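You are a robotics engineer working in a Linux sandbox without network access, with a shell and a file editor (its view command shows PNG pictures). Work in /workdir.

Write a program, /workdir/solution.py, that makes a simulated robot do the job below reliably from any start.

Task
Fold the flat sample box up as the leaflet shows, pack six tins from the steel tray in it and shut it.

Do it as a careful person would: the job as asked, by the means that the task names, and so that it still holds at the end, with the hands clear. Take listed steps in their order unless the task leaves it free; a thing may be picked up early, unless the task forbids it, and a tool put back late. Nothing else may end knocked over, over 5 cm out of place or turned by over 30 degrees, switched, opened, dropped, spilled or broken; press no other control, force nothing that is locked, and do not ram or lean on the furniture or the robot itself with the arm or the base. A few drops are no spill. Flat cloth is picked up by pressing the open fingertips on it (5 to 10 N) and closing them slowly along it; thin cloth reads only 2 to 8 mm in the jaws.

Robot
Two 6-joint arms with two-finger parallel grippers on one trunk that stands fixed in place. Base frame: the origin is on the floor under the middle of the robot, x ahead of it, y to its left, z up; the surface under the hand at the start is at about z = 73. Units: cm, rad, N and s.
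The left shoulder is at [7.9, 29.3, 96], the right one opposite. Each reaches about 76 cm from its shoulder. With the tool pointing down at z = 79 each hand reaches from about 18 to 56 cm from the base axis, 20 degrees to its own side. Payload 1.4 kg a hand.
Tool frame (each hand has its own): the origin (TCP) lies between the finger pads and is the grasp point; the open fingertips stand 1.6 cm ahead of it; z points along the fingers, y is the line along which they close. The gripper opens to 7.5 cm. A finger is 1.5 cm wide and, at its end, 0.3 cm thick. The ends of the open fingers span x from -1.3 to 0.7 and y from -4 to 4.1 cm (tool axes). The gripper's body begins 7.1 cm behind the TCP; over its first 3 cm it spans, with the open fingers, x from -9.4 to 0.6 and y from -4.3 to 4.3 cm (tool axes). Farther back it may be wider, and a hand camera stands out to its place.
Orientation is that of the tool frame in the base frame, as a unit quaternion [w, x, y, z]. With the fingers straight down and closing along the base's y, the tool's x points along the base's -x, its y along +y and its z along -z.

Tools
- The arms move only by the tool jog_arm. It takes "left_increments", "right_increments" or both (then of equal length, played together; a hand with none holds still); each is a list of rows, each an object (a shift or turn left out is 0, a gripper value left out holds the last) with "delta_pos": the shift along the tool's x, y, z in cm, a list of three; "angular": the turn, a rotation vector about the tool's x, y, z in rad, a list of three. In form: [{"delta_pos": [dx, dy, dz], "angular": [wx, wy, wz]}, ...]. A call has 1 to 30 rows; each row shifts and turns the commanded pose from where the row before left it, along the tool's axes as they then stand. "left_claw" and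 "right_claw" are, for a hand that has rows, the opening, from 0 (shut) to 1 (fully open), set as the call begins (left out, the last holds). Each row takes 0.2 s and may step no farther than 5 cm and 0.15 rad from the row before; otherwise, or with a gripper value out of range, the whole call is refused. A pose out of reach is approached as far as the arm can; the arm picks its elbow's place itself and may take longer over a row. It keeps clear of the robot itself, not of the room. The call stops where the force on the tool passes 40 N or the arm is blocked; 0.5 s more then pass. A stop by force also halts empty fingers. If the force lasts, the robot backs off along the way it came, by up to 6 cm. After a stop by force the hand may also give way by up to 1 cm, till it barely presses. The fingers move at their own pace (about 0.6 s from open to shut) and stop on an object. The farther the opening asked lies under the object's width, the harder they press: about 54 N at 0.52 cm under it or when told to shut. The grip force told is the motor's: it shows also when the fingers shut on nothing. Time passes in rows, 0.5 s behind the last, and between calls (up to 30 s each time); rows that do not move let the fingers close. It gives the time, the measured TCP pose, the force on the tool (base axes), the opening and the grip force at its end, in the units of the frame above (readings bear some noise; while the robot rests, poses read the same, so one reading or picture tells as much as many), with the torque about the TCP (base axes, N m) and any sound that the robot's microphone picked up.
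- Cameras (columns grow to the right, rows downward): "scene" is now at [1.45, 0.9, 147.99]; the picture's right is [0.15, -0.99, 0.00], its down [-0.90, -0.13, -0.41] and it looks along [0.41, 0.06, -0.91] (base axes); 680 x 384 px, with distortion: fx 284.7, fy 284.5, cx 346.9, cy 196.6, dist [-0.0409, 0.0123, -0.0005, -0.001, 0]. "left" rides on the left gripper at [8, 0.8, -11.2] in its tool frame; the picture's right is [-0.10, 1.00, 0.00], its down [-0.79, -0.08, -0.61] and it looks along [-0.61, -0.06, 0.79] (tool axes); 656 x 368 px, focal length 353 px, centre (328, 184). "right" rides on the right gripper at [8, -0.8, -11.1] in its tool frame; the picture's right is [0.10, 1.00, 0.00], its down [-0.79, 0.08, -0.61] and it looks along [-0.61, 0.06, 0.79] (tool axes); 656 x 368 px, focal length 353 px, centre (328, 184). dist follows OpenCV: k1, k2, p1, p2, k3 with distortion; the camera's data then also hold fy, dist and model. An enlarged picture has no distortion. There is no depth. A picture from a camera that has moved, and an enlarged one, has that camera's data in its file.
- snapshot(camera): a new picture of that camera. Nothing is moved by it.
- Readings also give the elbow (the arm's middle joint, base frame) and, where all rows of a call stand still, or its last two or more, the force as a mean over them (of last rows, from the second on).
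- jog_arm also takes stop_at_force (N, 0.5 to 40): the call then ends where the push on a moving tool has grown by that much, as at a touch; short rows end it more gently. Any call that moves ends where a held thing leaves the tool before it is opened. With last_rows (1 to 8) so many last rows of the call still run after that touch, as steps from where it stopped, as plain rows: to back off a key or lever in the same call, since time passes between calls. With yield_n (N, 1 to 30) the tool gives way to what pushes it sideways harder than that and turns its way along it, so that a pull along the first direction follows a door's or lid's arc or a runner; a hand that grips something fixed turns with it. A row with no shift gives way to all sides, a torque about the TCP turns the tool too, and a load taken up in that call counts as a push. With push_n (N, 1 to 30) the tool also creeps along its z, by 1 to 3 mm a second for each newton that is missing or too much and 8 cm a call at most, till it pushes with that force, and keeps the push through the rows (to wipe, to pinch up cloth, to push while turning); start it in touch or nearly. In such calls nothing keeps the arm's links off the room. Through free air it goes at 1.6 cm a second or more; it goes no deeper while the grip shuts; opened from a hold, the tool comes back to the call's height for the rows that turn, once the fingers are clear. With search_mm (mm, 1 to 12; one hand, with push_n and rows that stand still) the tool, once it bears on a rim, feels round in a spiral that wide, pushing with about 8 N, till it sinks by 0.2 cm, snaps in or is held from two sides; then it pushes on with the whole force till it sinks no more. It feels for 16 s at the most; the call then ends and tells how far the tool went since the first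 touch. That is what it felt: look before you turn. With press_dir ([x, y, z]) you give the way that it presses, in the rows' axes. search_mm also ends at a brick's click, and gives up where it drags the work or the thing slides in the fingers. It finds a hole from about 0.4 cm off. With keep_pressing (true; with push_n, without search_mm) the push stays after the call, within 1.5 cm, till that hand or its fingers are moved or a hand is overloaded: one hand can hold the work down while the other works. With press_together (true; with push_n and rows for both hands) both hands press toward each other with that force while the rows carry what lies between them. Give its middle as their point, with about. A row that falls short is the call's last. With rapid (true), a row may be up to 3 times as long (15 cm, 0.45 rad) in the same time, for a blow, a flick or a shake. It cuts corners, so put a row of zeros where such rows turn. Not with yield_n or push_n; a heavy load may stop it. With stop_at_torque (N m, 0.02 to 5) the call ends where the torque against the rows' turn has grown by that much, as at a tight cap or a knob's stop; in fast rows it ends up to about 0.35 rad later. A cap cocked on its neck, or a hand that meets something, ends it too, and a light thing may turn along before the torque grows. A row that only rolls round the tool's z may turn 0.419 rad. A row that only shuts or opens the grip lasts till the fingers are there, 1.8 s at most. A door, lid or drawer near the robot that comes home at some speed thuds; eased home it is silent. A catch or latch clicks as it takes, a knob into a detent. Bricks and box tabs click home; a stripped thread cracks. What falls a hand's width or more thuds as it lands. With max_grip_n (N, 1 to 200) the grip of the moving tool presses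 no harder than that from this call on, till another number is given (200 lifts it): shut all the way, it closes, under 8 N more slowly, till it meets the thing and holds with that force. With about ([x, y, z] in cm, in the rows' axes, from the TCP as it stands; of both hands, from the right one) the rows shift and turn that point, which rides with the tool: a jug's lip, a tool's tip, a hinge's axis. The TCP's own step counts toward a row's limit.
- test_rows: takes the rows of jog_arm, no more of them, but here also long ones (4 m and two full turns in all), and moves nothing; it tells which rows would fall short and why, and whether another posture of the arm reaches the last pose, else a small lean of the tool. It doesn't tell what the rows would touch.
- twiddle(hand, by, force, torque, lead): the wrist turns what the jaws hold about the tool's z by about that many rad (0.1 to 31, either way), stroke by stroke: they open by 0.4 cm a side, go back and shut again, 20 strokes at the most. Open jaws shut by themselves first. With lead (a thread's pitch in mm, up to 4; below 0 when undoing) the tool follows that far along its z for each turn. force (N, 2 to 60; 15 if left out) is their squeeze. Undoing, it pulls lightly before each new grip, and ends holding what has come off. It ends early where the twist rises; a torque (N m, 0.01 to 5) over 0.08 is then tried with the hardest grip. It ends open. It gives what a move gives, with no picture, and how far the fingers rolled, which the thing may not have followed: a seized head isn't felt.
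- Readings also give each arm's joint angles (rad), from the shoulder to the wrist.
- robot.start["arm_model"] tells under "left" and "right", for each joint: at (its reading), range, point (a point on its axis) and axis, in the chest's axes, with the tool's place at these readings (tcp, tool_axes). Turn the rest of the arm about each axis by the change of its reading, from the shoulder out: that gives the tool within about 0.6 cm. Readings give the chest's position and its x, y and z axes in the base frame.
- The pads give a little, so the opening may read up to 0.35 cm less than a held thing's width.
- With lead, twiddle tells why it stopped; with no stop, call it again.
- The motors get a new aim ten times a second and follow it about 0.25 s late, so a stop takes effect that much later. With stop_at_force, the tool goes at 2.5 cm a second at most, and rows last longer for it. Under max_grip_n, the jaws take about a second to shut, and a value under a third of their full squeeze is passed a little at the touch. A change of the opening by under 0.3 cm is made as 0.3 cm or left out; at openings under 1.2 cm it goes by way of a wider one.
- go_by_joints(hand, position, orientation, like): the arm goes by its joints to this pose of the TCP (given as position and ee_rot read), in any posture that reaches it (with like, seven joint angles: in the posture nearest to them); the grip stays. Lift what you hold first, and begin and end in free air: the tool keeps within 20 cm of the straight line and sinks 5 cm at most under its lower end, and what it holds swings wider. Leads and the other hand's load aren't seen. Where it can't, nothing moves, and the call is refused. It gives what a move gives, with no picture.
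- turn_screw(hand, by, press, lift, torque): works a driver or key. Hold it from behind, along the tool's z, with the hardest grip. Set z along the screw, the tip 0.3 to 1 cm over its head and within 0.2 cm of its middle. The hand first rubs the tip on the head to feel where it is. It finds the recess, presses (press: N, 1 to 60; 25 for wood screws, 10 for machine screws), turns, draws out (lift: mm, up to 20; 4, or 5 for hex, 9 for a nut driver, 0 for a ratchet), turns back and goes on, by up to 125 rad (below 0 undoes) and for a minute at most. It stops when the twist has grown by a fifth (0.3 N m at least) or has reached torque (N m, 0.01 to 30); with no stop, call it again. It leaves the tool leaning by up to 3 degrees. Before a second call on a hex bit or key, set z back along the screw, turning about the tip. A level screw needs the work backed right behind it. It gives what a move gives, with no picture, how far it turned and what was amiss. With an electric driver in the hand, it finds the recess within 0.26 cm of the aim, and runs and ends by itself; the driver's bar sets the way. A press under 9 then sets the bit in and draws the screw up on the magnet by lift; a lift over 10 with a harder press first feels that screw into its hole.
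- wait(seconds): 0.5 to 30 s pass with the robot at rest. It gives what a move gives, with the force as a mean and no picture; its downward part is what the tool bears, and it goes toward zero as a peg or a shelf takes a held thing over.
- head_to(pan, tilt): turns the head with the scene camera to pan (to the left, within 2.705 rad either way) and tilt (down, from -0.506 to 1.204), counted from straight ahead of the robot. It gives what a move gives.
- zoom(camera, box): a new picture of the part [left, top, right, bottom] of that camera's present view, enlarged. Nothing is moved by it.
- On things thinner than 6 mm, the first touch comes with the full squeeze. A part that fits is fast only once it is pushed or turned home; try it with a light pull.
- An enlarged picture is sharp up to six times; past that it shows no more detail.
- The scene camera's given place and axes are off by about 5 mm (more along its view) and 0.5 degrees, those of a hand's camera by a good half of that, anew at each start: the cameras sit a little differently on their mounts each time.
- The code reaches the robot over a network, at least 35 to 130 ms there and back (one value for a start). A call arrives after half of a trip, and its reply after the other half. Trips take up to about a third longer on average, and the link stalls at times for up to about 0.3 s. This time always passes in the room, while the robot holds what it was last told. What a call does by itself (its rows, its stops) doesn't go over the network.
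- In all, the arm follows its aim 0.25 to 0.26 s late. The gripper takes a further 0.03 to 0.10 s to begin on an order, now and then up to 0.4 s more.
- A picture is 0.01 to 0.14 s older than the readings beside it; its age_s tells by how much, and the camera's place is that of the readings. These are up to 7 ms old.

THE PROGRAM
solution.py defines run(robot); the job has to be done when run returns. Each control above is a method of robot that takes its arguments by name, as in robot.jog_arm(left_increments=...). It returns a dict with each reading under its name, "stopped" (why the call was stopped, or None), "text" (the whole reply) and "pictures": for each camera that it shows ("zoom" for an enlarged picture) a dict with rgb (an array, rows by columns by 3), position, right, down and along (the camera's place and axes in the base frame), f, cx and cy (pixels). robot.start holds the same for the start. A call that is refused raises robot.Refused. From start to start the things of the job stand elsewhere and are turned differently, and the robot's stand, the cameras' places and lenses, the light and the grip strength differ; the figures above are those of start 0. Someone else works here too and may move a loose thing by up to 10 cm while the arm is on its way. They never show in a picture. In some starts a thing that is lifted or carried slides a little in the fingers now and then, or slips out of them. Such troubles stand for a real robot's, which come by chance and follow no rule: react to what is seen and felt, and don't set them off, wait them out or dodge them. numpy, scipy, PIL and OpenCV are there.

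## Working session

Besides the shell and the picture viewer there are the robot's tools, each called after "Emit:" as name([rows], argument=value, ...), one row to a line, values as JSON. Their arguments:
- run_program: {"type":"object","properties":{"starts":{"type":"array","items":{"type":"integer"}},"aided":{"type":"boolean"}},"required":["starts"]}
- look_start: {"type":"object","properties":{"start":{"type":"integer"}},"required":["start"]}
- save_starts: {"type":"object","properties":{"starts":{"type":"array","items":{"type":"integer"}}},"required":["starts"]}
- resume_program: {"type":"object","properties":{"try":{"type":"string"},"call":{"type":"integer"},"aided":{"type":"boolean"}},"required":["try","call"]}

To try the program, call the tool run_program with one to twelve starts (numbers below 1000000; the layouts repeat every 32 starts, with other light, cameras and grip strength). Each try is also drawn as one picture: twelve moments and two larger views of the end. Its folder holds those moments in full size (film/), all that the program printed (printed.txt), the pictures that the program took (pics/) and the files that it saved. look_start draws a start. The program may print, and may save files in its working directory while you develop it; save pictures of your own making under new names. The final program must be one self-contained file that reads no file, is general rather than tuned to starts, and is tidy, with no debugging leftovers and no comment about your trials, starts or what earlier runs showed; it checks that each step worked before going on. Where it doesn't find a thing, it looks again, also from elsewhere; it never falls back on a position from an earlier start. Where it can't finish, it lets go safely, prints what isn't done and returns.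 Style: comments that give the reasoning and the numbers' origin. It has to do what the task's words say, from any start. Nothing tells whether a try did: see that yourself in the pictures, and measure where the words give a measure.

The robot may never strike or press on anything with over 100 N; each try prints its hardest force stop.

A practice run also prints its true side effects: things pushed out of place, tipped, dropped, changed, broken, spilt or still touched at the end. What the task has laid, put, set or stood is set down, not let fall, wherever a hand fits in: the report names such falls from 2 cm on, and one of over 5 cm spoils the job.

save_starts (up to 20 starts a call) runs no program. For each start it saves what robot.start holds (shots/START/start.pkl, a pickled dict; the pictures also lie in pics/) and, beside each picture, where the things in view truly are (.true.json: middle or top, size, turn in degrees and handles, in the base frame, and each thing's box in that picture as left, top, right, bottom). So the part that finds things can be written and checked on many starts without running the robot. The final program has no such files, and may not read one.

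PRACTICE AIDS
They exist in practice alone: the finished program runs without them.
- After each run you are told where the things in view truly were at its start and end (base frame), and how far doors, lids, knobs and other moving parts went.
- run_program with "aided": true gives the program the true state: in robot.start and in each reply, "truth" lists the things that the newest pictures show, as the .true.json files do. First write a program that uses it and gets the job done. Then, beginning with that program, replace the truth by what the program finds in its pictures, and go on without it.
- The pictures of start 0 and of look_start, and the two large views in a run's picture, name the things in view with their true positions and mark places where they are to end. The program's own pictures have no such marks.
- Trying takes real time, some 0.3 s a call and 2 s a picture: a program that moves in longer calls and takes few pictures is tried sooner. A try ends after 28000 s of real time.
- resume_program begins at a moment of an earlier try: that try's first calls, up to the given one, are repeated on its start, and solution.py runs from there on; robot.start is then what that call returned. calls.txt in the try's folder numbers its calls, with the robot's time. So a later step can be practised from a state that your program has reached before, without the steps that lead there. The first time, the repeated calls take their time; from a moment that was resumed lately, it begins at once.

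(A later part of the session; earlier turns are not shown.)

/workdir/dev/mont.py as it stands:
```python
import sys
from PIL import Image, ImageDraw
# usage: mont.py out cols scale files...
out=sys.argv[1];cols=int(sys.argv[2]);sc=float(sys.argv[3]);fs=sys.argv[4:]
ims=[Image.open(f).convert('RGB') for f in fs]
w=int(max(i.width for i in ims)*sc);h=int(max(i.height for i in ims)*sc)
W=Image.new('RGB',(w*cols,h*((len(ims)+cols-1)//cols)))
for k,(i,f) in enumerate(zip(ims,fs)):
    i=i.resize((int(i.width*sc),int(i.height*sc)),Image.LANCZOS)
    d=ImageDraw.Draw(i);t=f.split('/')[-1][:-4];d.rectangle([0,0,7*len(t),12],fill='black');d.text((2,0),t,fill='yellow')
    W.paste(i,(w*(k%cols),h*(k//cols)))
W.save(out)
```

```bash
cd /workdir; cat runs/005_start3/log.txt | cut -c1-260; python3 dev/mont.py /tmp/a.png 2 1 runs/005_start3/pics/*zoom.png runs/005_start3/pics/05*right.png
```

```text
left 1.6 [28. 42. 98.] err [ 0.15 -0.14  0.15] [0.2 0.2 0.3] [-1.6, -1.3, 0.2] None ["left joints allow a turn about the tool's z of: [2.094, -2.094]"]
right 3.1 [ 42. -10.  90.] err [ 0.2   0.29 -0.13] [ 0.3 -0.5  0. ] [-8.1, -3.6, -1.3] None ["right joints allow a turn about the tool's z of: [1.571, -2.618]"]
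right 3.9 [ 42. -10.  90.] err [ 0.22  0.27 -0.13] [ 0.3 -0.5 -0.1] [-6.6, -3.1, -1.5] None ["right joints allow a turn about the tool's z of: [1.571, -2.618]"]
right 4.7 [ 42. -10.  90.] err [ 0.22  0.27 -0.13] [ 0.3 -0.5 -0.1] [-6.4, -2.8, -2.0] None ["right joints allow a turn about the tool's z of: [1.571, -2.618]"]
right 5.5 [ 42. -10.  90.] err [ 0.22  0.27 -0.13] [ 0.3 -0.5 -0.1] [-5.7, -3.0, -1.8] None ["right joints allow a turn about the tool's z of: [1.571, -2.618]"]
right 6.6 [ 42. -10.  80.] err [-0.12  0.11  0.11] [ 0.1 -0.1 -0.2] [-1.6, -1.1, 1.8] None ["right joints allow a turn about the tool's z of: [1.571, -2.618]"]
right 8.0 [ 48. -10.  77.] err [0.12 0.28 0.25] [ 0.2 -0.5 -0.3] [-8.9, -3.4, 1.0] None ["right joints allow a turn about the tool's z of: [1.571, -2.443]"]
right 8.8 [ 48. -10.  76.] err [-0.05  0.2   0.4 ] [ 0.  -0.1 -0.5] [1.0, 0.2, 2.5] None ["right joints allow a turn about the tool's z of: [1.571, -2.443]"]
right 9.5 [ 48.  -10.   75.5] err [-0.13  0.15  0.19] [ 0.  -0.1 -0.5] [0.5, 0.1, 1.5] None ["right joints allow a turn about the tool's z of: [1.571, -2.443]"]
right 10.3 [ 48. -10.  75.] err [-0.08  0.06  0.25] [ 0.  -0.1 -0.5] [-0.9, 0.1, 2.1] None ["right joints allow a turn about the tool's z of: [1.571, -2.443]"]
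right 11.1 [ 48.  -10.   74.5] err [-0.11 -0.01  0.39] [-0.1  0.  -0.5] [-7.0, -2.9, 3.5] None ["right joints allow a turn about the tool's z of: [1.571, -2.443]"]
right 11.8 [ 48. -10.  74.] err [-0.08 -0.02  0.77] [ 0.   0.2 -0.3] [-7.6, -3.6, 9.7] None ["right joints allow a turn about the tool's z of: [1.571, -2.443]"]
right 12.6 [ 48.  -10.   73.5] err [-0.12 -0.03  1.15] [ 0.1  0.3 -0.3] [-3.6, -1.8, 15.5] None ["right joints allow a turn about the tool's z of: [1.571, -2.443]"]
right 13.4 [ 48. -10.  73.] err [-0.14  0.    1.52] [ 0.2  0.3 -0.3] [3.1, 2.3, 21.0] None ["right joints allow a turn about the tool's z of: [1.571, -2.443]"]
right 14.1 [ 48.  -10.   72.5] err [-0.21  0.03  1.88] [ 0.5  0.8 -0.3] [-0.8, -0.2, 25.8] None ["right joints allow a turn about the tool's z of: [1.571, -2.443]"]
right 14.9 [ 48.  -10.   72.5] err [-0.22  0.04  1.88] [ 0.5  0.8 -0.3] [-1.3, -0.2, 25.8] None ["right joints allow a turn about the tool's z of: [1.571, -2.443]"]
right 15.7 [ 48.  -10.   72.5] err [-0.22  0.04  1.88] [ 0.5  0.8 -0.3] [-1.4, -0.9, 26.6] None ["right joints allow a turn about the tool's z of: [1.571, -2.443]"]
right 16.6 [ 48. -10.  72.] err [-0.44  0.03  2.17] [ 0.3  1.3 -0.2] [2.6, -0.5, 29.3] None ["right joints allow a turn about the tool's z of: [1.571, -2.443]"]
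right 17.4 [ 48. -10.  73.] err [-0.26  0.08  1.45] [ 0.6  0.8 -0.3] [4.1, 0.3, 22.4] None ["right joints allow a turn about the tool's z of: [1.571, -2.443]"]
right 18.3 [ 48. -10.  74.] err [-0.19  0.14  0.73] [ 0.8  0.5 -0.2] [4.4, 0.5, 11.0] None ["right joints allow a turn about the tool's z of: [1.571, -2.443]"]
right 19.1 [ 48. -10.  75.] err [-0.2   0.14 -0.01] [ 0.7  0.5 -0.2] [2.2, 0.2, 1.5] None ["right joints allow a turn about the tool's z of: [1.571, -2.443]"]
right 19.9 [ 48. -10.  77.] err [ 0.03  0.12 -0.41] [ 0.5  0.2 -0.2] [9.7, 3.3, -2.7] None ["right joints allow a turn about the tool's z of: [1.571, -2.443]"]
right 21.0 [ 48. -10.  80.] err [-0.04  0.02 -0.24] [ 0.5  0.3 -0.2] [-4.6, -3.0, -1.6] None ["right joints allow a turn about the tool's z of: [1.571, -2.443]"]
right 21.8 [ 48. -10.  80.] err [ 0.06  0.02 -0.15] [ 0.5  0.2 -0.2] [6.3, 1.7, -0.7] None ["right joints allow a turn about the tool's z of: [1.571, -2.443]"]
right 22.5 [48.  -9.8 80. ] err [-0.01  0.07  0.01] [0.5 0.1 0. ] [-8.4, -4.5, 0.1] None ["right joints allow a turn about the tool's z of: [1.571, -2.443]"]
right 23.4 [48.  -9.6 80. ] err [-0.08 -0.03  0.02] [0.5 0.1 0.1] [-8.9, -4.0, -0.3] None ["right joints allow a turn about the tool's z of: [1.571, -2.443]"]
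right 24.2 [48.  -9.4 80. ] err [0.08 0.03 0.11] [ 0.6 -0.2  0.1] [-7.7, -3.6, 0.6] None ["right joints allow a turn about the tool's z of: [1.571, -2.443]"]
right 25.0 [48.  -9.2 80. ] err [0.01 0.1  0.13] [ 0.6 -0.2  0.1] [-7.3, -3.9, 1.0] None ["right joints allow a turn about the tool's z of: [1.571, -2.443]"]
right 25.7 [48. -9. 80.] err [-0.04  0.03  0.12] [ 0.6 -0.2  0.1] [0.6, -0.6, 1.9] None ["right joints allow a turn about the tool's z of: [1.571, -2.443]"]
right 26.5 [48. -9. 80.] err [-0.06  0.03  0.12] [ 0.6 -0.1  0.1] [-1.3, 0.1, 2.1] None ["right joints allow a turn about the tool's z of: [1.571, -2.443]"]
right 27.3 [48.2 -9.  80. ] err [-0.06  0.06  0.06] [ 0.6 -0.1  0.1] [-10.4, -5.2, 0.7] None ["right joints allow a turn about the tool's z of: [1.571, -2.443]"]
right 28.0 [48.4 -9.  80. ] err [-0.06  0.14  0.09] [ 0.6 -0.2  0.1] [-10.1, -4.2, 0.2] None ["right joints allow a turn about the tool's z of: [1.571, -2.443]"]
right 28.8 [48.6 -9.  80. ] err [-0.03  0.24  0.14] [ 0.6 -0.3  0.1] [-8.9, -2.9, -0.1] None ["right joints allow a turn about the tool's z of: [1.571, -2.443]"]
right 29.6 [48.8 -9.  80. ] err [0.02 0.17 0.1 ] [ 0.6 -0.2 -0.1] [-9.9, -4.0, 0.4] None ["right joints allow a turn about the tool's z of: [1.571, -2.443]"]
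right 30.4 [49. -9. 80.] err [0.02 0.22 0.02] [ 0.6 -0.2 -0.1] [-9.4, -3.1, 0.9] None ["right joints allow a turn about the tool's z of: [1.571, -2.443]"]
right 31.1 [49. -9. 80.] err [0.02 0.22 0.02] [ 0.6 -0.2 -0.1] [-9.7, -3.3, -0.5] None ["right joints allow a turn about the tool's z of: [1.571, -2.443]"]
right 31.9 [49.  -9.  80.2] err [0.04 0.19 0.09] [ 0.6 -0.2 -0.2] [-9.6, -4.1, 1.4] None ["right joints allow a turn about the tool's z of: [1.571, -2.443]"]
right 32.7 [49.  -9.  80.4] err [0.12 0.12 0.16] [ 0.6 -0.2 -0.2] [-9.3, -3.3, 0.4] None ["right joints allow a turn about the tool's z of: [1.571, -2.443]"]
right 33.4 [49.  -9.  80.6] err [-0.07  0.06 -0.09] [ 0.3  0.2 -0.2] [7.6, 3.0, 0.3] None ["right joints allow a turn about the tool's z of: [1.571, -2.443]"]
right 34.2 [49.  -9.  80.8] err [-0.14  0.06 -0.13] [ 0.3  0.3 -0.2] [-0.1, 0.1, -3.0] None ["right joints allow a turn about the tool's z of: [1.571, -2.443]"]
right 35.0 [49. -9. 81.] err [0.03 0.11 0.16] [ 0.6 -0.2 -0.2] [4.8, 2.4, -0.3] None ["right joints allow a turn about the tool's z of: [1.571, -2.443]"]
right 36.1 [ 45. -10.  90.] err [0.32 0.35 0.23] [0.5 0.1 0.1] [7.5, 3.3, 0.3] None ["right joints allow a turn about the tool's z of: [1.571, -2.618]"]
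right 39.9 [42.  0. 92.] err [ 0.2  -0.   -0.11] [-0.5 -0.1 -0.3] [-0.8, -0.2, -0.6] None ["right joints allow a turn about the tool's z of: [1.222, -2.967]"]
shot None None
right 41.2 [42.  0. 92.] err [ 0.17 -0.    0.01] [-0.2 -0.1 -0.2] [-2.4, 0.4, -1.1] None ["right joints allow a turn about the tool's z of: [1.222, -2.967]"]
shot None None
right 43.9 [42.  0. 92.] err [-0.04 -0.06 -0.11] [ 0.2  0.7 -0.1] [5.9, 0.6, -0.6] None ["right joints allow a turn about the tool's z of: [2.443, -1.745]"]
shot None None
right 45.2 [42.  0. 92.] err [ 0.05 -0.03 -0.06] [ 0.3  0.4 -0.1] [-1.1, -1.0, -0.7] None ["right joints allow a turn about the tool's z of: [2.443, -1.745]"]
shot None NoneTraceback (most recent call last):
  File "/workdir/dev/mont.py", line 5, in <module>
    ims=[Image.open(f).convert('RGB') for f in fs]
         ~~~~~~~~~~^^^
    fp = builtins.open(filename, "rb")
FileNotFoundError: [Errno 2] No such file or directory: 'runs/005_start3/pics/05*right.png'
```

View /tmp/a.png

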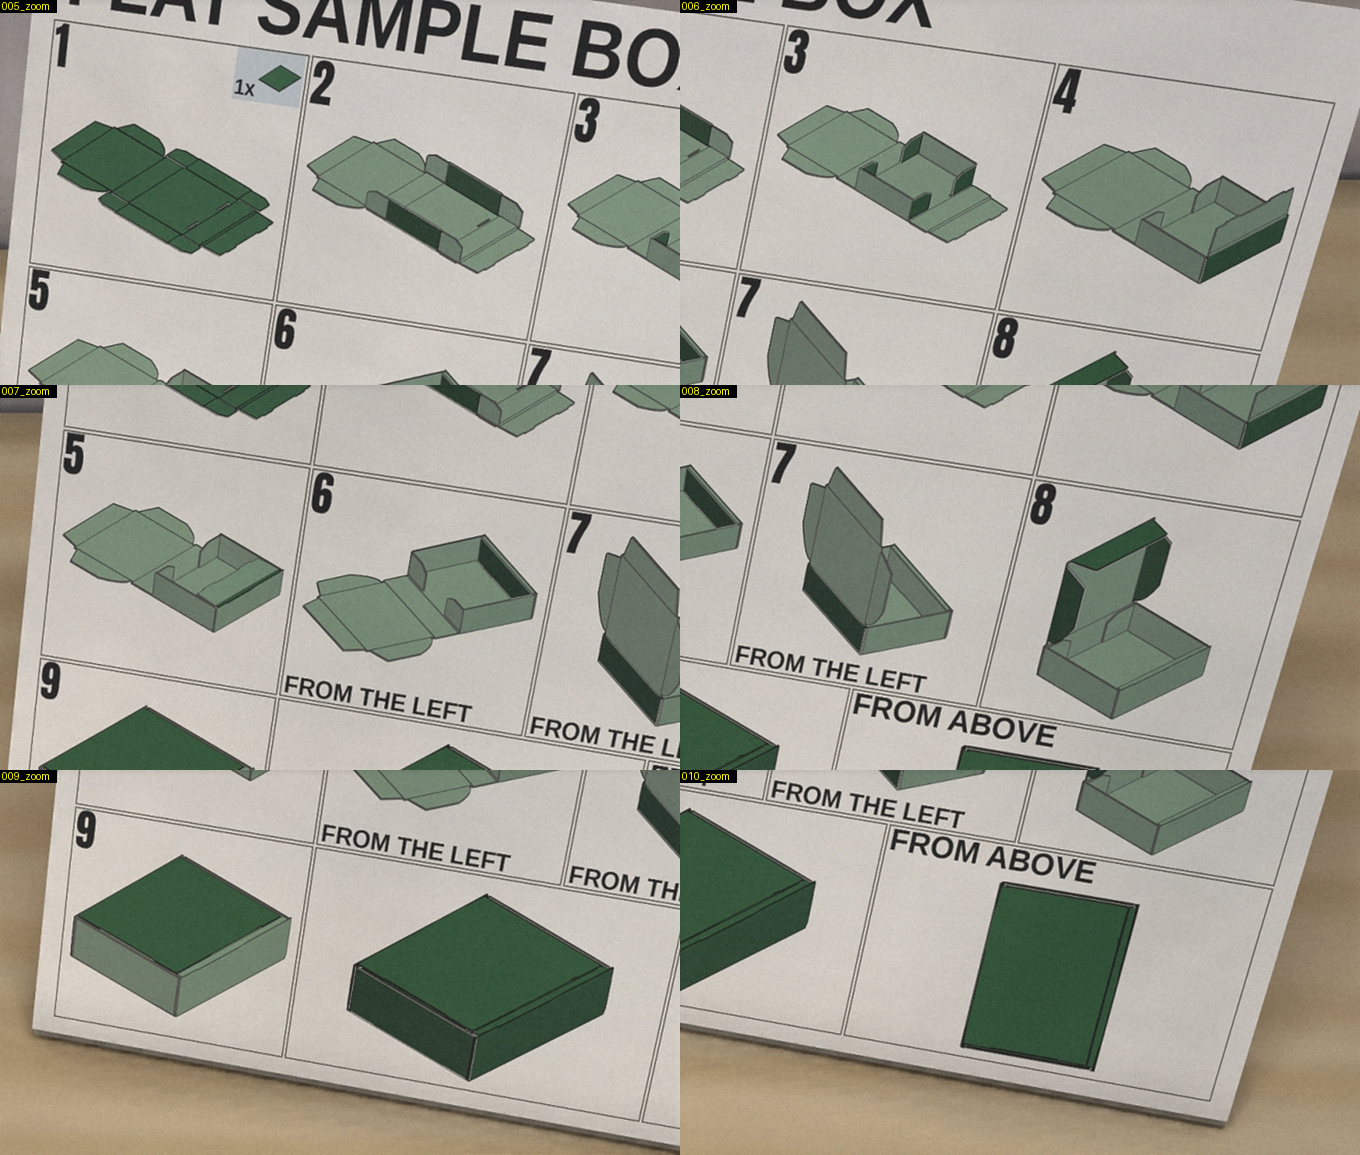

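```bash
cd /workdir; ls runs/005_start3/pics | grep png | tr '\n' ' '; python3 dev/mont.py /tmp/a.png 2 1 runs/005_start3/pics/*zoom.png $(ls runs/005_start3/pics/*right.png | tail -1)
```

```text
000_left.png 000_right.png 000_scene.png 052_scene.png 053_zoom.png 055_scene.png 056_zoom.png 058_scene.png 059_zoom.png 061_scene.png 062_zoom.png 063_right.png 
```

View /tmp/a.png

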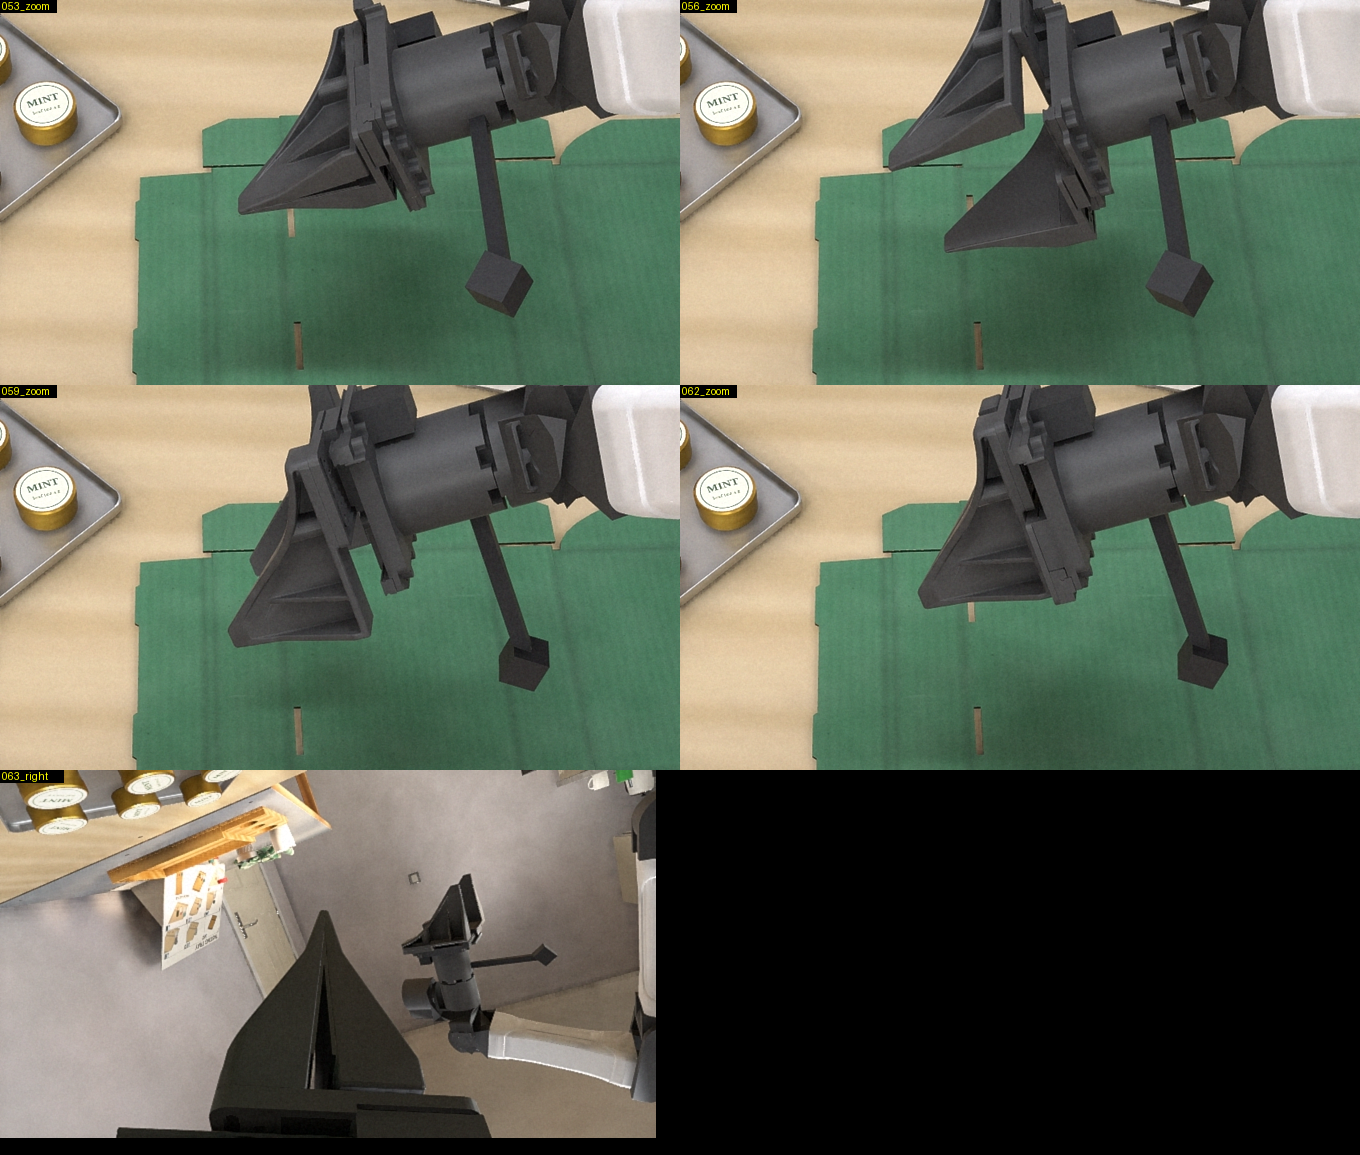

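```bash
cd /workdir
cat > dev/lib0.py <<'E'
import numpy as np
from scipy.spatial.transform import Rotation as Rot
def R_of(q): return Rot.from_quat([q[1],q[2],q[3],q[0]]).as_matrix()
def rot(v): return Rot.from_rotvec(v).as_matrix()
def unit(v): v=np.array(v,float); return v/np.linalg.norm(v)
def rows_to(p0,R0,p1,R1,step=4,astep=0.12):
    rv=Rot.from_matrix(R0.T@R1).as_rotvec()
    n=int(max(1,np.ceil(np.linalg.norm(p1-p0)/step),np.ceil(np.linalg.norm(rv)/astep)))
    rows=[];R=R0
    for i in range(n):
        rows.append({'delta_pos':list(R.T@(p1-p0)/n),'angular':list(rv/n)})
        R=R@Rot.from_rotvec(rv/n).as_matrix()
    return rows
D=np.diag([-1.,1,-1])
def ori(z,xhint):
    z=unit(z);x=np.array(xhint,float);x=unit(x-z*(x@z));return np.column_stack([x,np.cross(z,x),z])
TIP=np.array([-0.3,0,1.4])
np.set_printoptions(precision=2,suppress=True,linewidth=200)
class Bot:
    def __init__(s,robot):
        s.r=robot;s.last=robot.start
        s.cmd={h:(np.array(s.last[h+'_position']),R_of(s.last[h+'_ee_rot'])) for h in ('left','right')}
        s.f=open('log.txt','w');s.n=0
    def log(s,*a): print(*a,file=s.f,flush=True)
    def path(s,h,pts,R=None,step=4,claw=None,quiet=False,**kw):
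        rows=[]
        for p in pts:
            if isinstance(p,tuple): p,R=p
            R=s.cmd[h][1] if R is None else R
            p=np.array(p,float)-R@TIP
            rows+=rows_to(*s.cmd[h],p,R,step);s.cmd[h]=(p,R)
        if claw is not None: kw[h+'_claw']=claw
        for i in range(0,len(rows),30):
            r=s.r.jog_arm(**{h+'_increments':rows[i:i+30]},**kw);s.n+=1
        s.last=r
        ex=[l for l in r['text'].split('\n') if not l.startswith(('left_','right_','chest','head','t:')) and 'allow a turn' not in l]
        if not quiet or ex: s.log(s.n,h[0],'err',r[h+'_position']-p,'F',r[h+'_wrist_force'],r['stopped'] or '',ex or '')
        return r
    def go(s,h,p,R=None,**kw): return s.path(h,[p],R,**kw)
    def snap(s,c='scene'):
        r=s.r.snapshot(camera=c);s.n+=1;s.last_truth=r.get('truth');return r
    def angles(s,r=None):
        r=r or s.last
        return {t['name'][16:]:t['now'] for t in r.get('truth',[]) if 'now' in t}
    def zoom_at(s,c,p,w):
        d=np.array(p)-c['position'];x=c['cx']+c['f']*(d@c['right'])/(d@c['along']);y=c['cy']+c['f']*(d@c['down'])/(d@c['along'])
        h=w*384/680;x=np.clip(x,w/2,680-w/2);y=np.clip(y,h/2,384-h/2);s.n+=1
        return s.r.zoom(camera='scene',box=[int(x-w/2),int(y-h/2),int(x+w/2),int(y+h/2)])
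def boxframe(truth):
    t=[t for t in truth if t['name']=='flat sample box'][0]
    R=rot([0,0,np.radians(t['yaw']+180)]);c=np.array(t['centre']);c[2]=73
    return c,R
E
cat > dev/e1.py <<'E'
def run(robot):
    b=Bot(robot)
    b.go('left',[28,42,97],rot([0,0,.5])@D,claw=0)
    robot.head_to(pan=0,tilt=1.1);b.n+=1
    c=b.snap()['pictures']['scene']
    P=np.array([40,0,98.]);ray=unit(P-c['position']);z=unit(np.array([0,1,0])-ray*ray[1])
    b.go('right',[40,0,95],rot([1.,0,0])@D,claw=0)
    R=ori(z,np.cross(-ray,z))
    if R[:,0]@b.cmd['right'][1][:,0]<0: R=ori(z,np.cross(ray,z))
    for k in range(2):
        r=b.go('right',P+z*3,R)
        b.log(r['right_position'],r['right_ee_rot'])
        b.zoom_at(c,P-z*3,150)
        R=ori(z,-ray)
    b.go('right',[26,-42,97],rot([0,0,-.5])@D,claw=0)
    r=b.snap();C,Q=boxframe(r['truth']);W=lambda u,v,z:C+Q@[u,v,z]
    # hold with the left at the far half, lift the near side with the right
    RL=ori(Q@[0.2,-0.7,-1],Q@[-.3,1,0])
    b.go('left',W(3,3,8),RL);b.go('left',W(3,3,0.3),step=2);b.go('left',W(3,3,-0.7),step=1)
    RR=ori(Q@[0.5,0.2,-1],Q@[0,-1,0])
    b.go('right',W(-16,-2,10),RR);b.go('right',W(-16,-2,0.5),step=2);b.go('right',W(-16,-2,-0.3),step=1)
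    def show(tag):
        r=b.zoom_at(c,W(-5,0,2),170);b.log(tag,b.angles(r))
    show('down')
    b.go('right',W(-14.3,-2,-0.3),step=0.4);show('push')
    b.go('right',W(-14.0,-2,1.0),step=0.3);show('lift')
    def arc(a,r=4.0): a=np.radians(a);return W(-9.65-r*np.cos(a)-0.5*np.sin(a),-2,0.15+r*np.sin(a)-0.5*np.cos(a))
    for a in (30,60,90,120):
        b.path('right',[arc(x) for x in range(20,a+1,10)],step=1);show(a)
        b.path('right',[arc(x) for x in range(a,19,-10)],step=1);show('back')
E
cat dev/lib0.py dev/e1.py > solution.py
```

```text
(no output)
```

Emit:
run_program(starts=[16], aided=true)

```text
start 16: the program ran to its end; ended at 44 s after 37 calls; force stops 0; side effects: sample box is still touched; picture: runs/006_start16/film.png
truly, at the start (base frame, cm): flat sample box middle [36.9, -8.8, 73.1], turned 172.0 degrees; tin middle [48.2, 33.6, 74.5], turned -41.0 degrees; flat sample box inside top [36.9, -9.0, 73.3], turned 172.0 degrees; tin middle [40.6, 32.7, 74.5], turned -87.0 degrees; tin middle [49.1, 26.1, 74.5], turned -18.0 degrees; tin middle [34.0, 24.2, 74.5], turned -110.0 degrees; tin middle [33.1, 31.7, 74.5], turned -133.0 degrees; tin middle [41.6, 25.1, 74.5], turned -64.0 degrees; flat sample box right front ear middle [26.4, 3.0, 73.1], turned to -0.0 degrees (shut 90.0, open 0.0); flat sample box right side middle [25.0, -7.1, 73.1], turned to 0.0 degrees (shut 90.0, open 0.0); flat sample box front wall middle [38.4, 1.2, 73.1], turned to -0.0 degrees (shut 90.0, open 0.0); flat sample box wall top middle [38.8, 3.9, 73.1], turned to -0.0 degrees (shut 90.0, open 0.0); flat sample box inner wall middle [39.2, 6.6, 73.1], turned to -0.0 degrees (shut 90.0, open 0.0); flat sample box right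 back ear middle [23.5, -17.1, 73.1], turned to 0.0 degrees (shut 90.0, open 0.0); flat sample box back wall middle [35.5, -18.9, 73.1], turned to -0.0 degrees (shut 90.0, open 0.0); flat sample box left front ear middle [50.4, -0.4, 73.1], turned to -0.0 degrees (shut 90.0, open 0.0)
truly, at the end (base frame, cm): flat sample box middle [37.2, -9.2, 73.1], turned 172.0 degrees; tin middle [48.2, 33.6, 74.5], turned -41.0 degrees; flat sample box inside top [37.1, -9.4, 73.3], turned 172.0 degrees; tin middle [40.6, 32.7, 74.5], turned -87.0 degrees; tin middle [49.1, 26.1, 74.5], turned -18.0 degrees; tin middle [34.0, 24.2, 74.5], turned -110.0 degrees; tin middle [33.1, 31.7, 74.5], turned -133.0 degrees; tin middle [41.6, 25.1, 74.5], turned -64.0 degrees; flat sample box front wall middle [38.6, 0.8, 73.2], turned to 0.0 degrees (shut 90.0, open 0.0); flat sample box wall top middle [39.1, 3.6, 73.2], turned to -0.0 degrees (shut 90.0, open 0.0); flat sample box left side middle [49.1, -11.0, 73.2], turned to 0.0 degrees (shut 90.0, open 0.0); flat sample box left front ear middle [50.6, -0.8, 73.2], turned to 0.0 degrees (shut 90.0, open 0.0); flat sample box inner wall middle [39.5, 6.3, 73.2], turned to -0.0 degrees (shut 90.0, open 0.0); flat sample box back wall middle [35.7, -19.2, 73.1], turned to 0.0 degrees (shut 90.0, open 0.0); flat sample box right side middle [25.2, -7.4, 73.2], turned to 0.0 degrees (shut 90.0, open 0.0); flat sample box right front ear middle [26.7, 2.7, 73.2], turned to 0.0 degrees (shut 90.0, open 0.0)
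truly, parts that move: flat sample box right front ear turns from 90 (shut) to 0 (open) degrees: -0 at the start, -0 to -0 on the way, 0 at the end; flat sample box right side turns from 90 (shut) to 0 (open) degrees: 0 at the start, 0 to 0 on the way, 0 at the end; flat sample box front wall turns from 90 (shut) to 0 (open) degrees: -0 at the start, -0 to -0 on the way, 0 at the end; flat sample box wall top turns from 90 (shut) to 0 (open) degrees: -0 at the start, -0 to -0 on the way, -0 at the end; flat sample box inner wall turns from 90 (shut) to 0 (open) degrees: -0 at the start, -0 to -0 on the way, -0 at the end; flat sample box right back ear turns from 90 (shut) to 0 (open) degrees: 0 at the start, 0 to 0 on the way, 0 at the end; flat sample box back wall turns from 90 (shut) to 0 (open) degrees: -0 at the start, -0 to -0 on the way, 0 at the end; flat sample box left front ear turns from 90 (shut) to 0 (open) degrees: -0 at the start, -0 to -0 on the way, 0 at the end
```

```bash
cd /workdir; cat runs/006_start16/log.txt | cut -c1-220; python3 dev/mont.py /tmp/a.png 2 1 $(ls runs/006_start16/pics/*zoom.png | head -6)
```

```text
1 l err [-0.18 -0.1   0.13] F [-2.8, -1.5, -1.2]  
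4 r err [ 0.05 -0.21 -0.12] F [3.2, -0.3, 1.1]  
5 r err [ 0.16 -0.01  0.14] F [0.4, 0.8, 3.3]  
[39.92, 1.59, 97.96] [0.227, -0.223, 0.671, 0.67]
7 r err [-0.03  0.03 -0.27] F [1.2, 0.2, -1.9]  ['right hand out of reach, approached as far as the arm can: row 12 (row 12: joint 6 at its end (1 is at the shoulder); short by 0.1 cm and 0.122 rad)']
[39.79, 1.63, 97.97] [-0.194, 0.196, 0.691, 0.668]
9 r err [ 0.94 -0.35 -3.35] F [3.2, -2.8, 1.7]  
11 l err [0.06 0.22 0.1 ] F [-5.6, 4.4, 0.2]  
12 l err [-0.12  0.17  0.3 ] F [0.0, 0.6, 1.9]  
13 l err [ 0.02 -0.04  0.62] F [-3.5, 4.5, 7.2]  
14 r err [  7.18 -25.12   6.81] F [6.0, -1.5, 4.5]  ["right hand out of reach, approached as far as the arm can: row 5 (row 5: the arm would meet the robot's body; short by 1.5 cm and 0.07 rad)"]
15 r err [  7.2  -25.08  16.22] F [3.4, -2.3, 3.7]  ["right hand out of reach, approached as far as the arm can: row 1 (row 1: the arm would meet the robot's body; short by 1.7 cm and 0.0 rad)"]
16 r err [  7.2  -25.08  17.02] F [3.9, -2.5, 4.4]  ["right hand out of reach, approached as far as the arm can: row 1 (row 1: the arm would meet the robot's body; short by 0.8 cm and 0.0 rad)"]
down {'front wall': 0.0, 'wall top': -0.0, 'left side': 0.0, 'left front ear': 0.0, 'inner wall': -0.0, 'back wall': 0.0, 'right side': 0.0, 'right front ear': 0.0}
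18 r err [  4.84 -26.24  16.24] F [-1.0, 1.8, 1.7]  
push {'front wall': 0.0, 'wall top': -0.0, 'left side': 0.0, 'left front ear': 0.0, 'inner wall': -0.0, 'back wall': 0.0, 'right side': 0.0, 'right front ear': 0.0}
20 r err [  4.34 -26.97  15.79] F [-0.1, 2.0, -2.6]  
lift {'front wall': 0.0, 'wall top': -0.0, 'left side': 0.0, 'left front ear': 0.0, 'inner wall': -0.0, 'back wall': 0.0, 'right side': 0.0, 'right front ear': 0.0}
22 r err [  3.62 -27.7   15.52] F [-0.1, 0.9, -2.7]  
30 {'front wall': 0.0, 'wall top': -0.0, 'left side': 0.0, 'left front ear': 0.0, 'inner wall': -0.0, 'back wall': 0.0, 'right side': 0.0, 'right front ear': 0.0}
24 r err [  3.93 -27.36  15.8 ] F [-0.8, -1.0, 1.6]  
back {'front wall': 0.0, 'wall top': -0.0, 'left side': 0.0, 'left front ear': 0.0, 'inner wall': -0.0, 'back wall': 0.0, 'right side': 0.0, 'right front ear': 0.0}
26 r err [  1.96 -29.4   15.01] F [-2.5, 1.7, -2.3]  
60 {'front wall': 0.0, 'wall top': -0.0, 'left side': 0.0, 'left front ear': 0.0, 'inner wall': -0.0, 'back wall': 0.0, 'right side': 0.0, 'right front ear': 0.0}
28 r err [  3.86 -27.16  15.9 ] F [-0.4, -1.6, 2.8]  
back {'front wall': 0.0, 'wall top': -0.0, 'left side': 0.0, 'left front ear': 0.0, 'inner wall': -0.0, 'back wall': 0.0, 'right side': 0.0, 'right front ear': 0.0}
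30 r err [ -0.13 -31.11  14.09] F [-1.9, 2.8, -0.7]  
90 {'front wall': 0.0, 'wall top': -0.0, 'left side': 0.0, 'left front ear': 0.0, 'inner wall': -0.0, 'back wall': 0.0, 'right side': 0.0, 'right front ear': 0.0}
32 r err [  3.92 -27.3   15.82] F [-0.2, -1.6, 2.9]  
back {'front wall': 0.0, 'wall top': -0.0, 'left side': 0.0, 'left front ear': 0.0, 'inner wall': -0.0, 'back wall': 0.0, 'right side': 0.0, 'right front ear': 0.0}
34 r err [ -1.9  -32.63  13.61] F [-1.1, 2.6, -1.1]  
120 {'front wall': 0.0, 'wall top': -0.0, 'left side': 0.0, 'left front ear': 0.0, 'inner wall': -0.0, 'back wall': 0.0, 'right side': 0.0, 'right front ear': 0.0}
36 r err [  3.92 -27.28  15.79] F [0.3, -1.9, 2.2]  
back {'front wall': 0.0, 'wall top': -0.0, 'left side': 0.0, 'left front ear': 0.0, 'inner wall': -0.0, 'back wall': 0.0, 'right side': 0.0, 'right front ear': 0.0}
```

View /tmp/a.png

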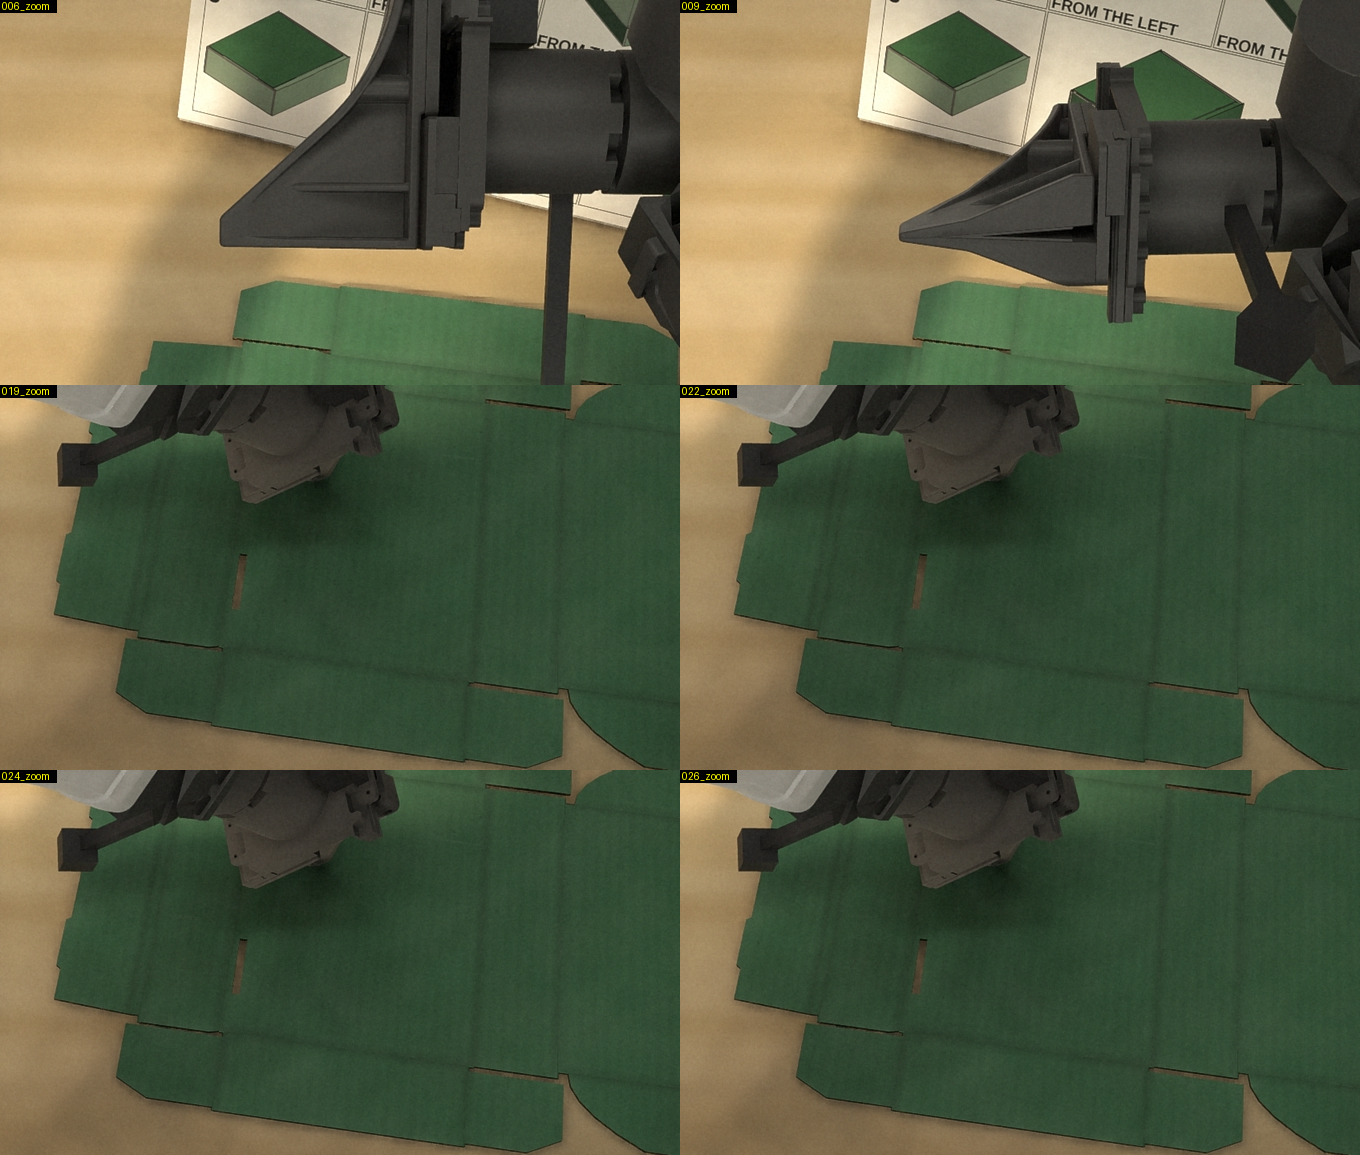

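```bash
cd /workdir
cat > dev/e1.py <<'E'
def run(robot):
    b=Bot(robot)
    b.go('left',[30,38,95],rot([0,0,.3])@D,claw=0)
    b.go('right',[34,-36,95],D,claw=0)
    robot.head_to(pan=-0.1,tilt=1.1);b.n+=1
    r=b.snap();c=r['pictures']['scene'];C,Q=boxframe(r['truth']);W=lambda u,v,z:C+Q@[u,v,z]
    # hold with the left at the far half, lift the near side with the right
    RL=ori(Q@[0.2,-0.7,-1],Q@[-.3,1,0])
    b.go('left',W(3,3,8),RL);b.go('left',W(3,3,0.3),step=2);b.go('left',W(3,3,-0.9),step=1)
    RR=ori(Q@[0.4,0.2,-1],Q@[0,-1,0])
    b.go('right',W(-16,-2,10),RR);b.go('right',W(-16,-2,0.5),step=2);b.go('right',W(-16,-2,-0.5),step=1)
    def show(tag):
        r=b.zoom_at(c,W(-5,0,2),170);b.log(tag,{k:v for k,v in b.angles(r).items() if abs(v)>0.5},[t['centre'] for t in r['truth'] if t['name']=='flat sample box'])
    show('down')
    b.go('right',W(-14.0,-2,-0.5),step=0.4);show('push')
    b.go('right',W(-13.8,-2,1.0),step=0.3);show('lift')
    def arc(a,r=4.0): a=np.radians(a);return W(-9.65-r*np.cos(a)-0.5*np.sin(a),-2,0.15+r*np.sin(a)-0.5*np.cos(a))
    for a in (30,60,90,120,140):
        b.path('right',[arc(x) for x in range(20,a+1,10)],step=1);show(a)
        b.path('right',[arc(x) for x in range(a,19,-10)],step=1);show('back')
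    for i in range(3):
        robot.wait(seconds=10);show('wait')
E
cat dev/lib0.py dev/e1.py > solution.py
```

```text
(no output)
```

Emit:
run_program(starts=[15], aided=true)

```text
start 15: the program ran to its end; ended at 74 s after 41 calls; force stops 2, the hardest at 54 N; side effects: sample box is still touched; picture: runs/007_start15/film.png
truly, at the start (base frame, cm): flat sample box middle [44.3, -13.4, 73.1], turned 174.0 degrees; tin middle [43.4, 13.2, 74.5], turned -95.0 degrees; flat sample box inside top [44.3, -13.6, 73.3], turned 174.0 degrees; tin middle [50.4, 10.0, 74.5], turned -49.0 degrees; tin middle [39.6, 23.2, 74.5], turned -164.0 degrees; tin middle [53.5, 17.0, 74.5], turned -72.0 degrees; tin middle [36.5, 16.3, 74.5], turned -141.0 degrees; tin middle [46.6, 20.1, 74.5], turned -118.0 degrees; flat sample box right side middle [32.2, -12.2, 73.1], turned to 0.0 degrees (shut 90.0, open 0.0); steel tray middle [45.0, 16.6, 73.6], turned -114.0 degrees; flat sample box right front ear middle [33.3, -2.0, 73.1], turned to -0.0 degrees (shut 90.0, open 0.0); flat sample box right back ear middle [31.2, -22.2, 73.1], turned to 0.0 degrees (shut 90.0, open 0.0); flat sample box front wall middle [45.3, -3.3, 73.1], turned to -0.0 degrees (shut 90.0, open 0.0); flat sample box back wall middle [43.2, -23.5, 73.1], turned to -0.0 degrees (shut 90.0, open 0.0); flat sample box wall top middle [45.6, -0.6, 73.1], turned to -0.0 degrees (shut 90.0, open 0.0); flat sample box inner wall middle [45.9, 2.2, 73.1], turned to -0.0 degrees (shut 90.0, open 0.0)
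truly, at the end (base frame, cm): flat sample box middle [44.7, -14.2, 73.1], turned 174.0 degrees; tin middle [43.4, 13.2, 74.5], turned -95.0 degrees; flat sample box inside top [44.7, -14.4, 73.3], turned 174.0 degrees; tin middle [50.4, 10.0, 74.5], turned -49.0 degrees; tin middle [39.6, 23.2, 74.5], turned -164.0 degrees; tin middle [53.5, 17.0, 74.5], turned -72.0 degrees; tin middle [36.5, 16.3, 74.5], turned -141.0 degrees; tin middle [46.6, 20.1, 74.5], turned -118.0 degrees; flat sample box right side middle [32.7, -12.9, 73.2], turned to 0.1 degrees (shut 90.0, open 0.0); flat sample box front wall middle [45.8, -4.1, 73.2], turned to 0.0 degrees (shut 90.0, open 0.0); flat sample box wall top middle [46.1, -1.4, 73.2], turned to -0.0 degrees (shut 90.0, open 0.0); flat sample box right back ear middle [31.6, -22.9, 73.2], turned to 0.2 degrees (shut 90.0, open 0.0); flat sample box left side middle [56.8, -15.5, 73.2], turned to 0.1 degrees (shut 90.0, open 0.0); flat sample box left front ear middle [57.9, -5.4, 73.2], turned to 0.0 degrees (shut 90.0, open 0.0); flat sample box inner wall middle [46.4, 1.4, 73.2], turned to -0.0 degrees (shut 90.0, open 0.0); flat sample box right front ear middle [33.8, -2.7, 73.2], turned to 0.0 degrees (shut 90.0, open 0.0)
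truly, parts that move: flat sample box right side turns from 90 (shut) to 0 (open) degrees: 0 at the start, 0 to 0.2 on the way, 0.1 at the end; flat sample box right front ear turns from 90 (shut) to 0 (open) degrees: -0 at the start, -0 to 0.1 on the way, 0 at the end; flat sample box right back ear turns from 90 (shut) to 0 (open) degrees: 0 at the start, 0 to 0.2 on the way, 0.2 at the end; flat sample box front wall turns from 90 (shut) to 0 (open) degrees: -0 at the start, -0 to -0 on the way, 0 at the end; flat sample box back wall turns from 90 (shut) to 0 (open) degrees: -0 at the start, -0 to 0.1 on the way, 0 at the end; flat sample box wall top turns from 90 (shut) to 0 (open) degrees: -0 at the start, -0 to -0 on the way, -0 at the end; flat sample box inner wall turns from 90 (shut) to 0 (open) degrees: -0 at the start, -0 to -0 on the way, -0 at the end; flat sample box right lid wing turns from 90 (shut) to 0 (open) degrees: 0 at the start, 0 to 0 on the way, 0 at the end
```

```bash
cd /workdir; R=$(ls -d runs/* | tail -1); cat $R/log.txt | cut -c1-220; python3 dev/mont.py /tmp/a.png 3 0.7 $(ls $R/pics/*zoom.png | head -12)
```

```text
1 l err [ 0.19  0.17 -0.23] F [-2.2, -1.1, -1.8]  
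2 r err [ 0.06 -0.15  0.19] F [-4.9, 1.6, -2.3]  
5 l err [ 0.07 -0.03  0.02] F [-8.4, 6.3, 0.5]  
6 l err [ 0.02 -0.3   1.01] F [-3.5, 4.5, 13.2]  
7 l err [ 0.22 -0.64  1.95] F [-0.7, 7.2, 23.6]  
8 r err [-0.05  0.03  0.11] F [-1.5, -1.8, 1.7]  
9 r err [0.01 0.04 0.15] F [-0.5, 0.2, 3.3]  
10 r err [ 0.12 -0.19  0.89] F [-4.6, -1.1, 9.2] stopped in row 1 (right hand): the force on the tool passed its limit at 54 N (the readings are from after the stop); the commanded pose is now the measured one ['stops so
down {} [[44.7, -14.1, 73.1]]
12 r err [-1.76 -0.01  0.9 ] F [-2.3, 2.6, 11.2] stopped in row 5 (right hand): the force on the tool passed its limit at 44 N (the readings are from after the stop); the commanded pose is now the measured one ['stops so
push {} [[44.7, -14.2, 73.1]]
14 r err [-1.85 -0.09  0.96] F [0.4, 2.6, -3.0]  ['stops so far: 2, the hardest at 54 N']
lift {} [[44.7, -14.2, 73.1]]
16 r err [-1.78 -0.1   1.  ] F [-0.7, 0.9, -3.7]  ['stops so far: 2, the hardest at 54 N']
30 {} [[44.7, -14.2, 73.1]]
18 r err [-1.85 -0.13  1.07] F [0.6, 0.0, 2.9]  ['stops so far: 2, the hardest at 54 N']
back {} [[44.7, -14.2, 73.1]]
20 r err [-1.72 -0.24  0.93] F [-1.2, 1.1, -2.8]  ['stops so far: 2, the hardest at 54 N']
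60 {} [[44.7, -14.2, 73.1]]
22 r err [-1.79 -0.19  0.95] F [-0.4, -0.2, 3.2]  ['stops so far: 2, the hardest at 54 N']
back {} [[44.7, -14.2, 73.1]]
24 r err [-1.72 -0.24  0.94] F [-2.5, -1.1, -0.5]  ['stops so far: 2, the hardest at 54 N']
90 {} [[44.7, -14.2, 73.1]]
26 r err [-1.8  -0.27  1.06] F [1.3, -1.0, 3.0]  ['stops so far: 2, the hardest at 54 N']
back {} [[44.7, -14.2, 73.1]]
28 r err [-1.85 -0.18  0.93] F [-3.8, -2.0, 1.6]  ['stops so far: 2, the hardest at 54 N']
120 {} [[44.7, -14.2, 73.1]]
30 r err [-1.74 -0.15  1.  ] F [0.5, -0.5, 3.3]  ['stops so far: 2, the hardest at 54 N']
back {} [[44.7, -14.2, 73.1]]
32 r err [-1.83 -0.33  0.87] F [-3.8, -2.4, 1.9]  ['stops so far: 2, the hardest at 54 N']
140 {} [[44.7, -14.2, 73.1]]
34 r err [-1.73 -0.08  1.06] F [0.9, -0.6, 3.4]  ['stops so far: 2, the hardest at 54 N']
back {} [[44.7, -14.2, 73.1]]
wait {} [[44.7, -14.2, 73.1]]
wait {} [[44.7, -14.2, 73.1]]
wait {} [[44.7, -14.2, 73.1]]
```

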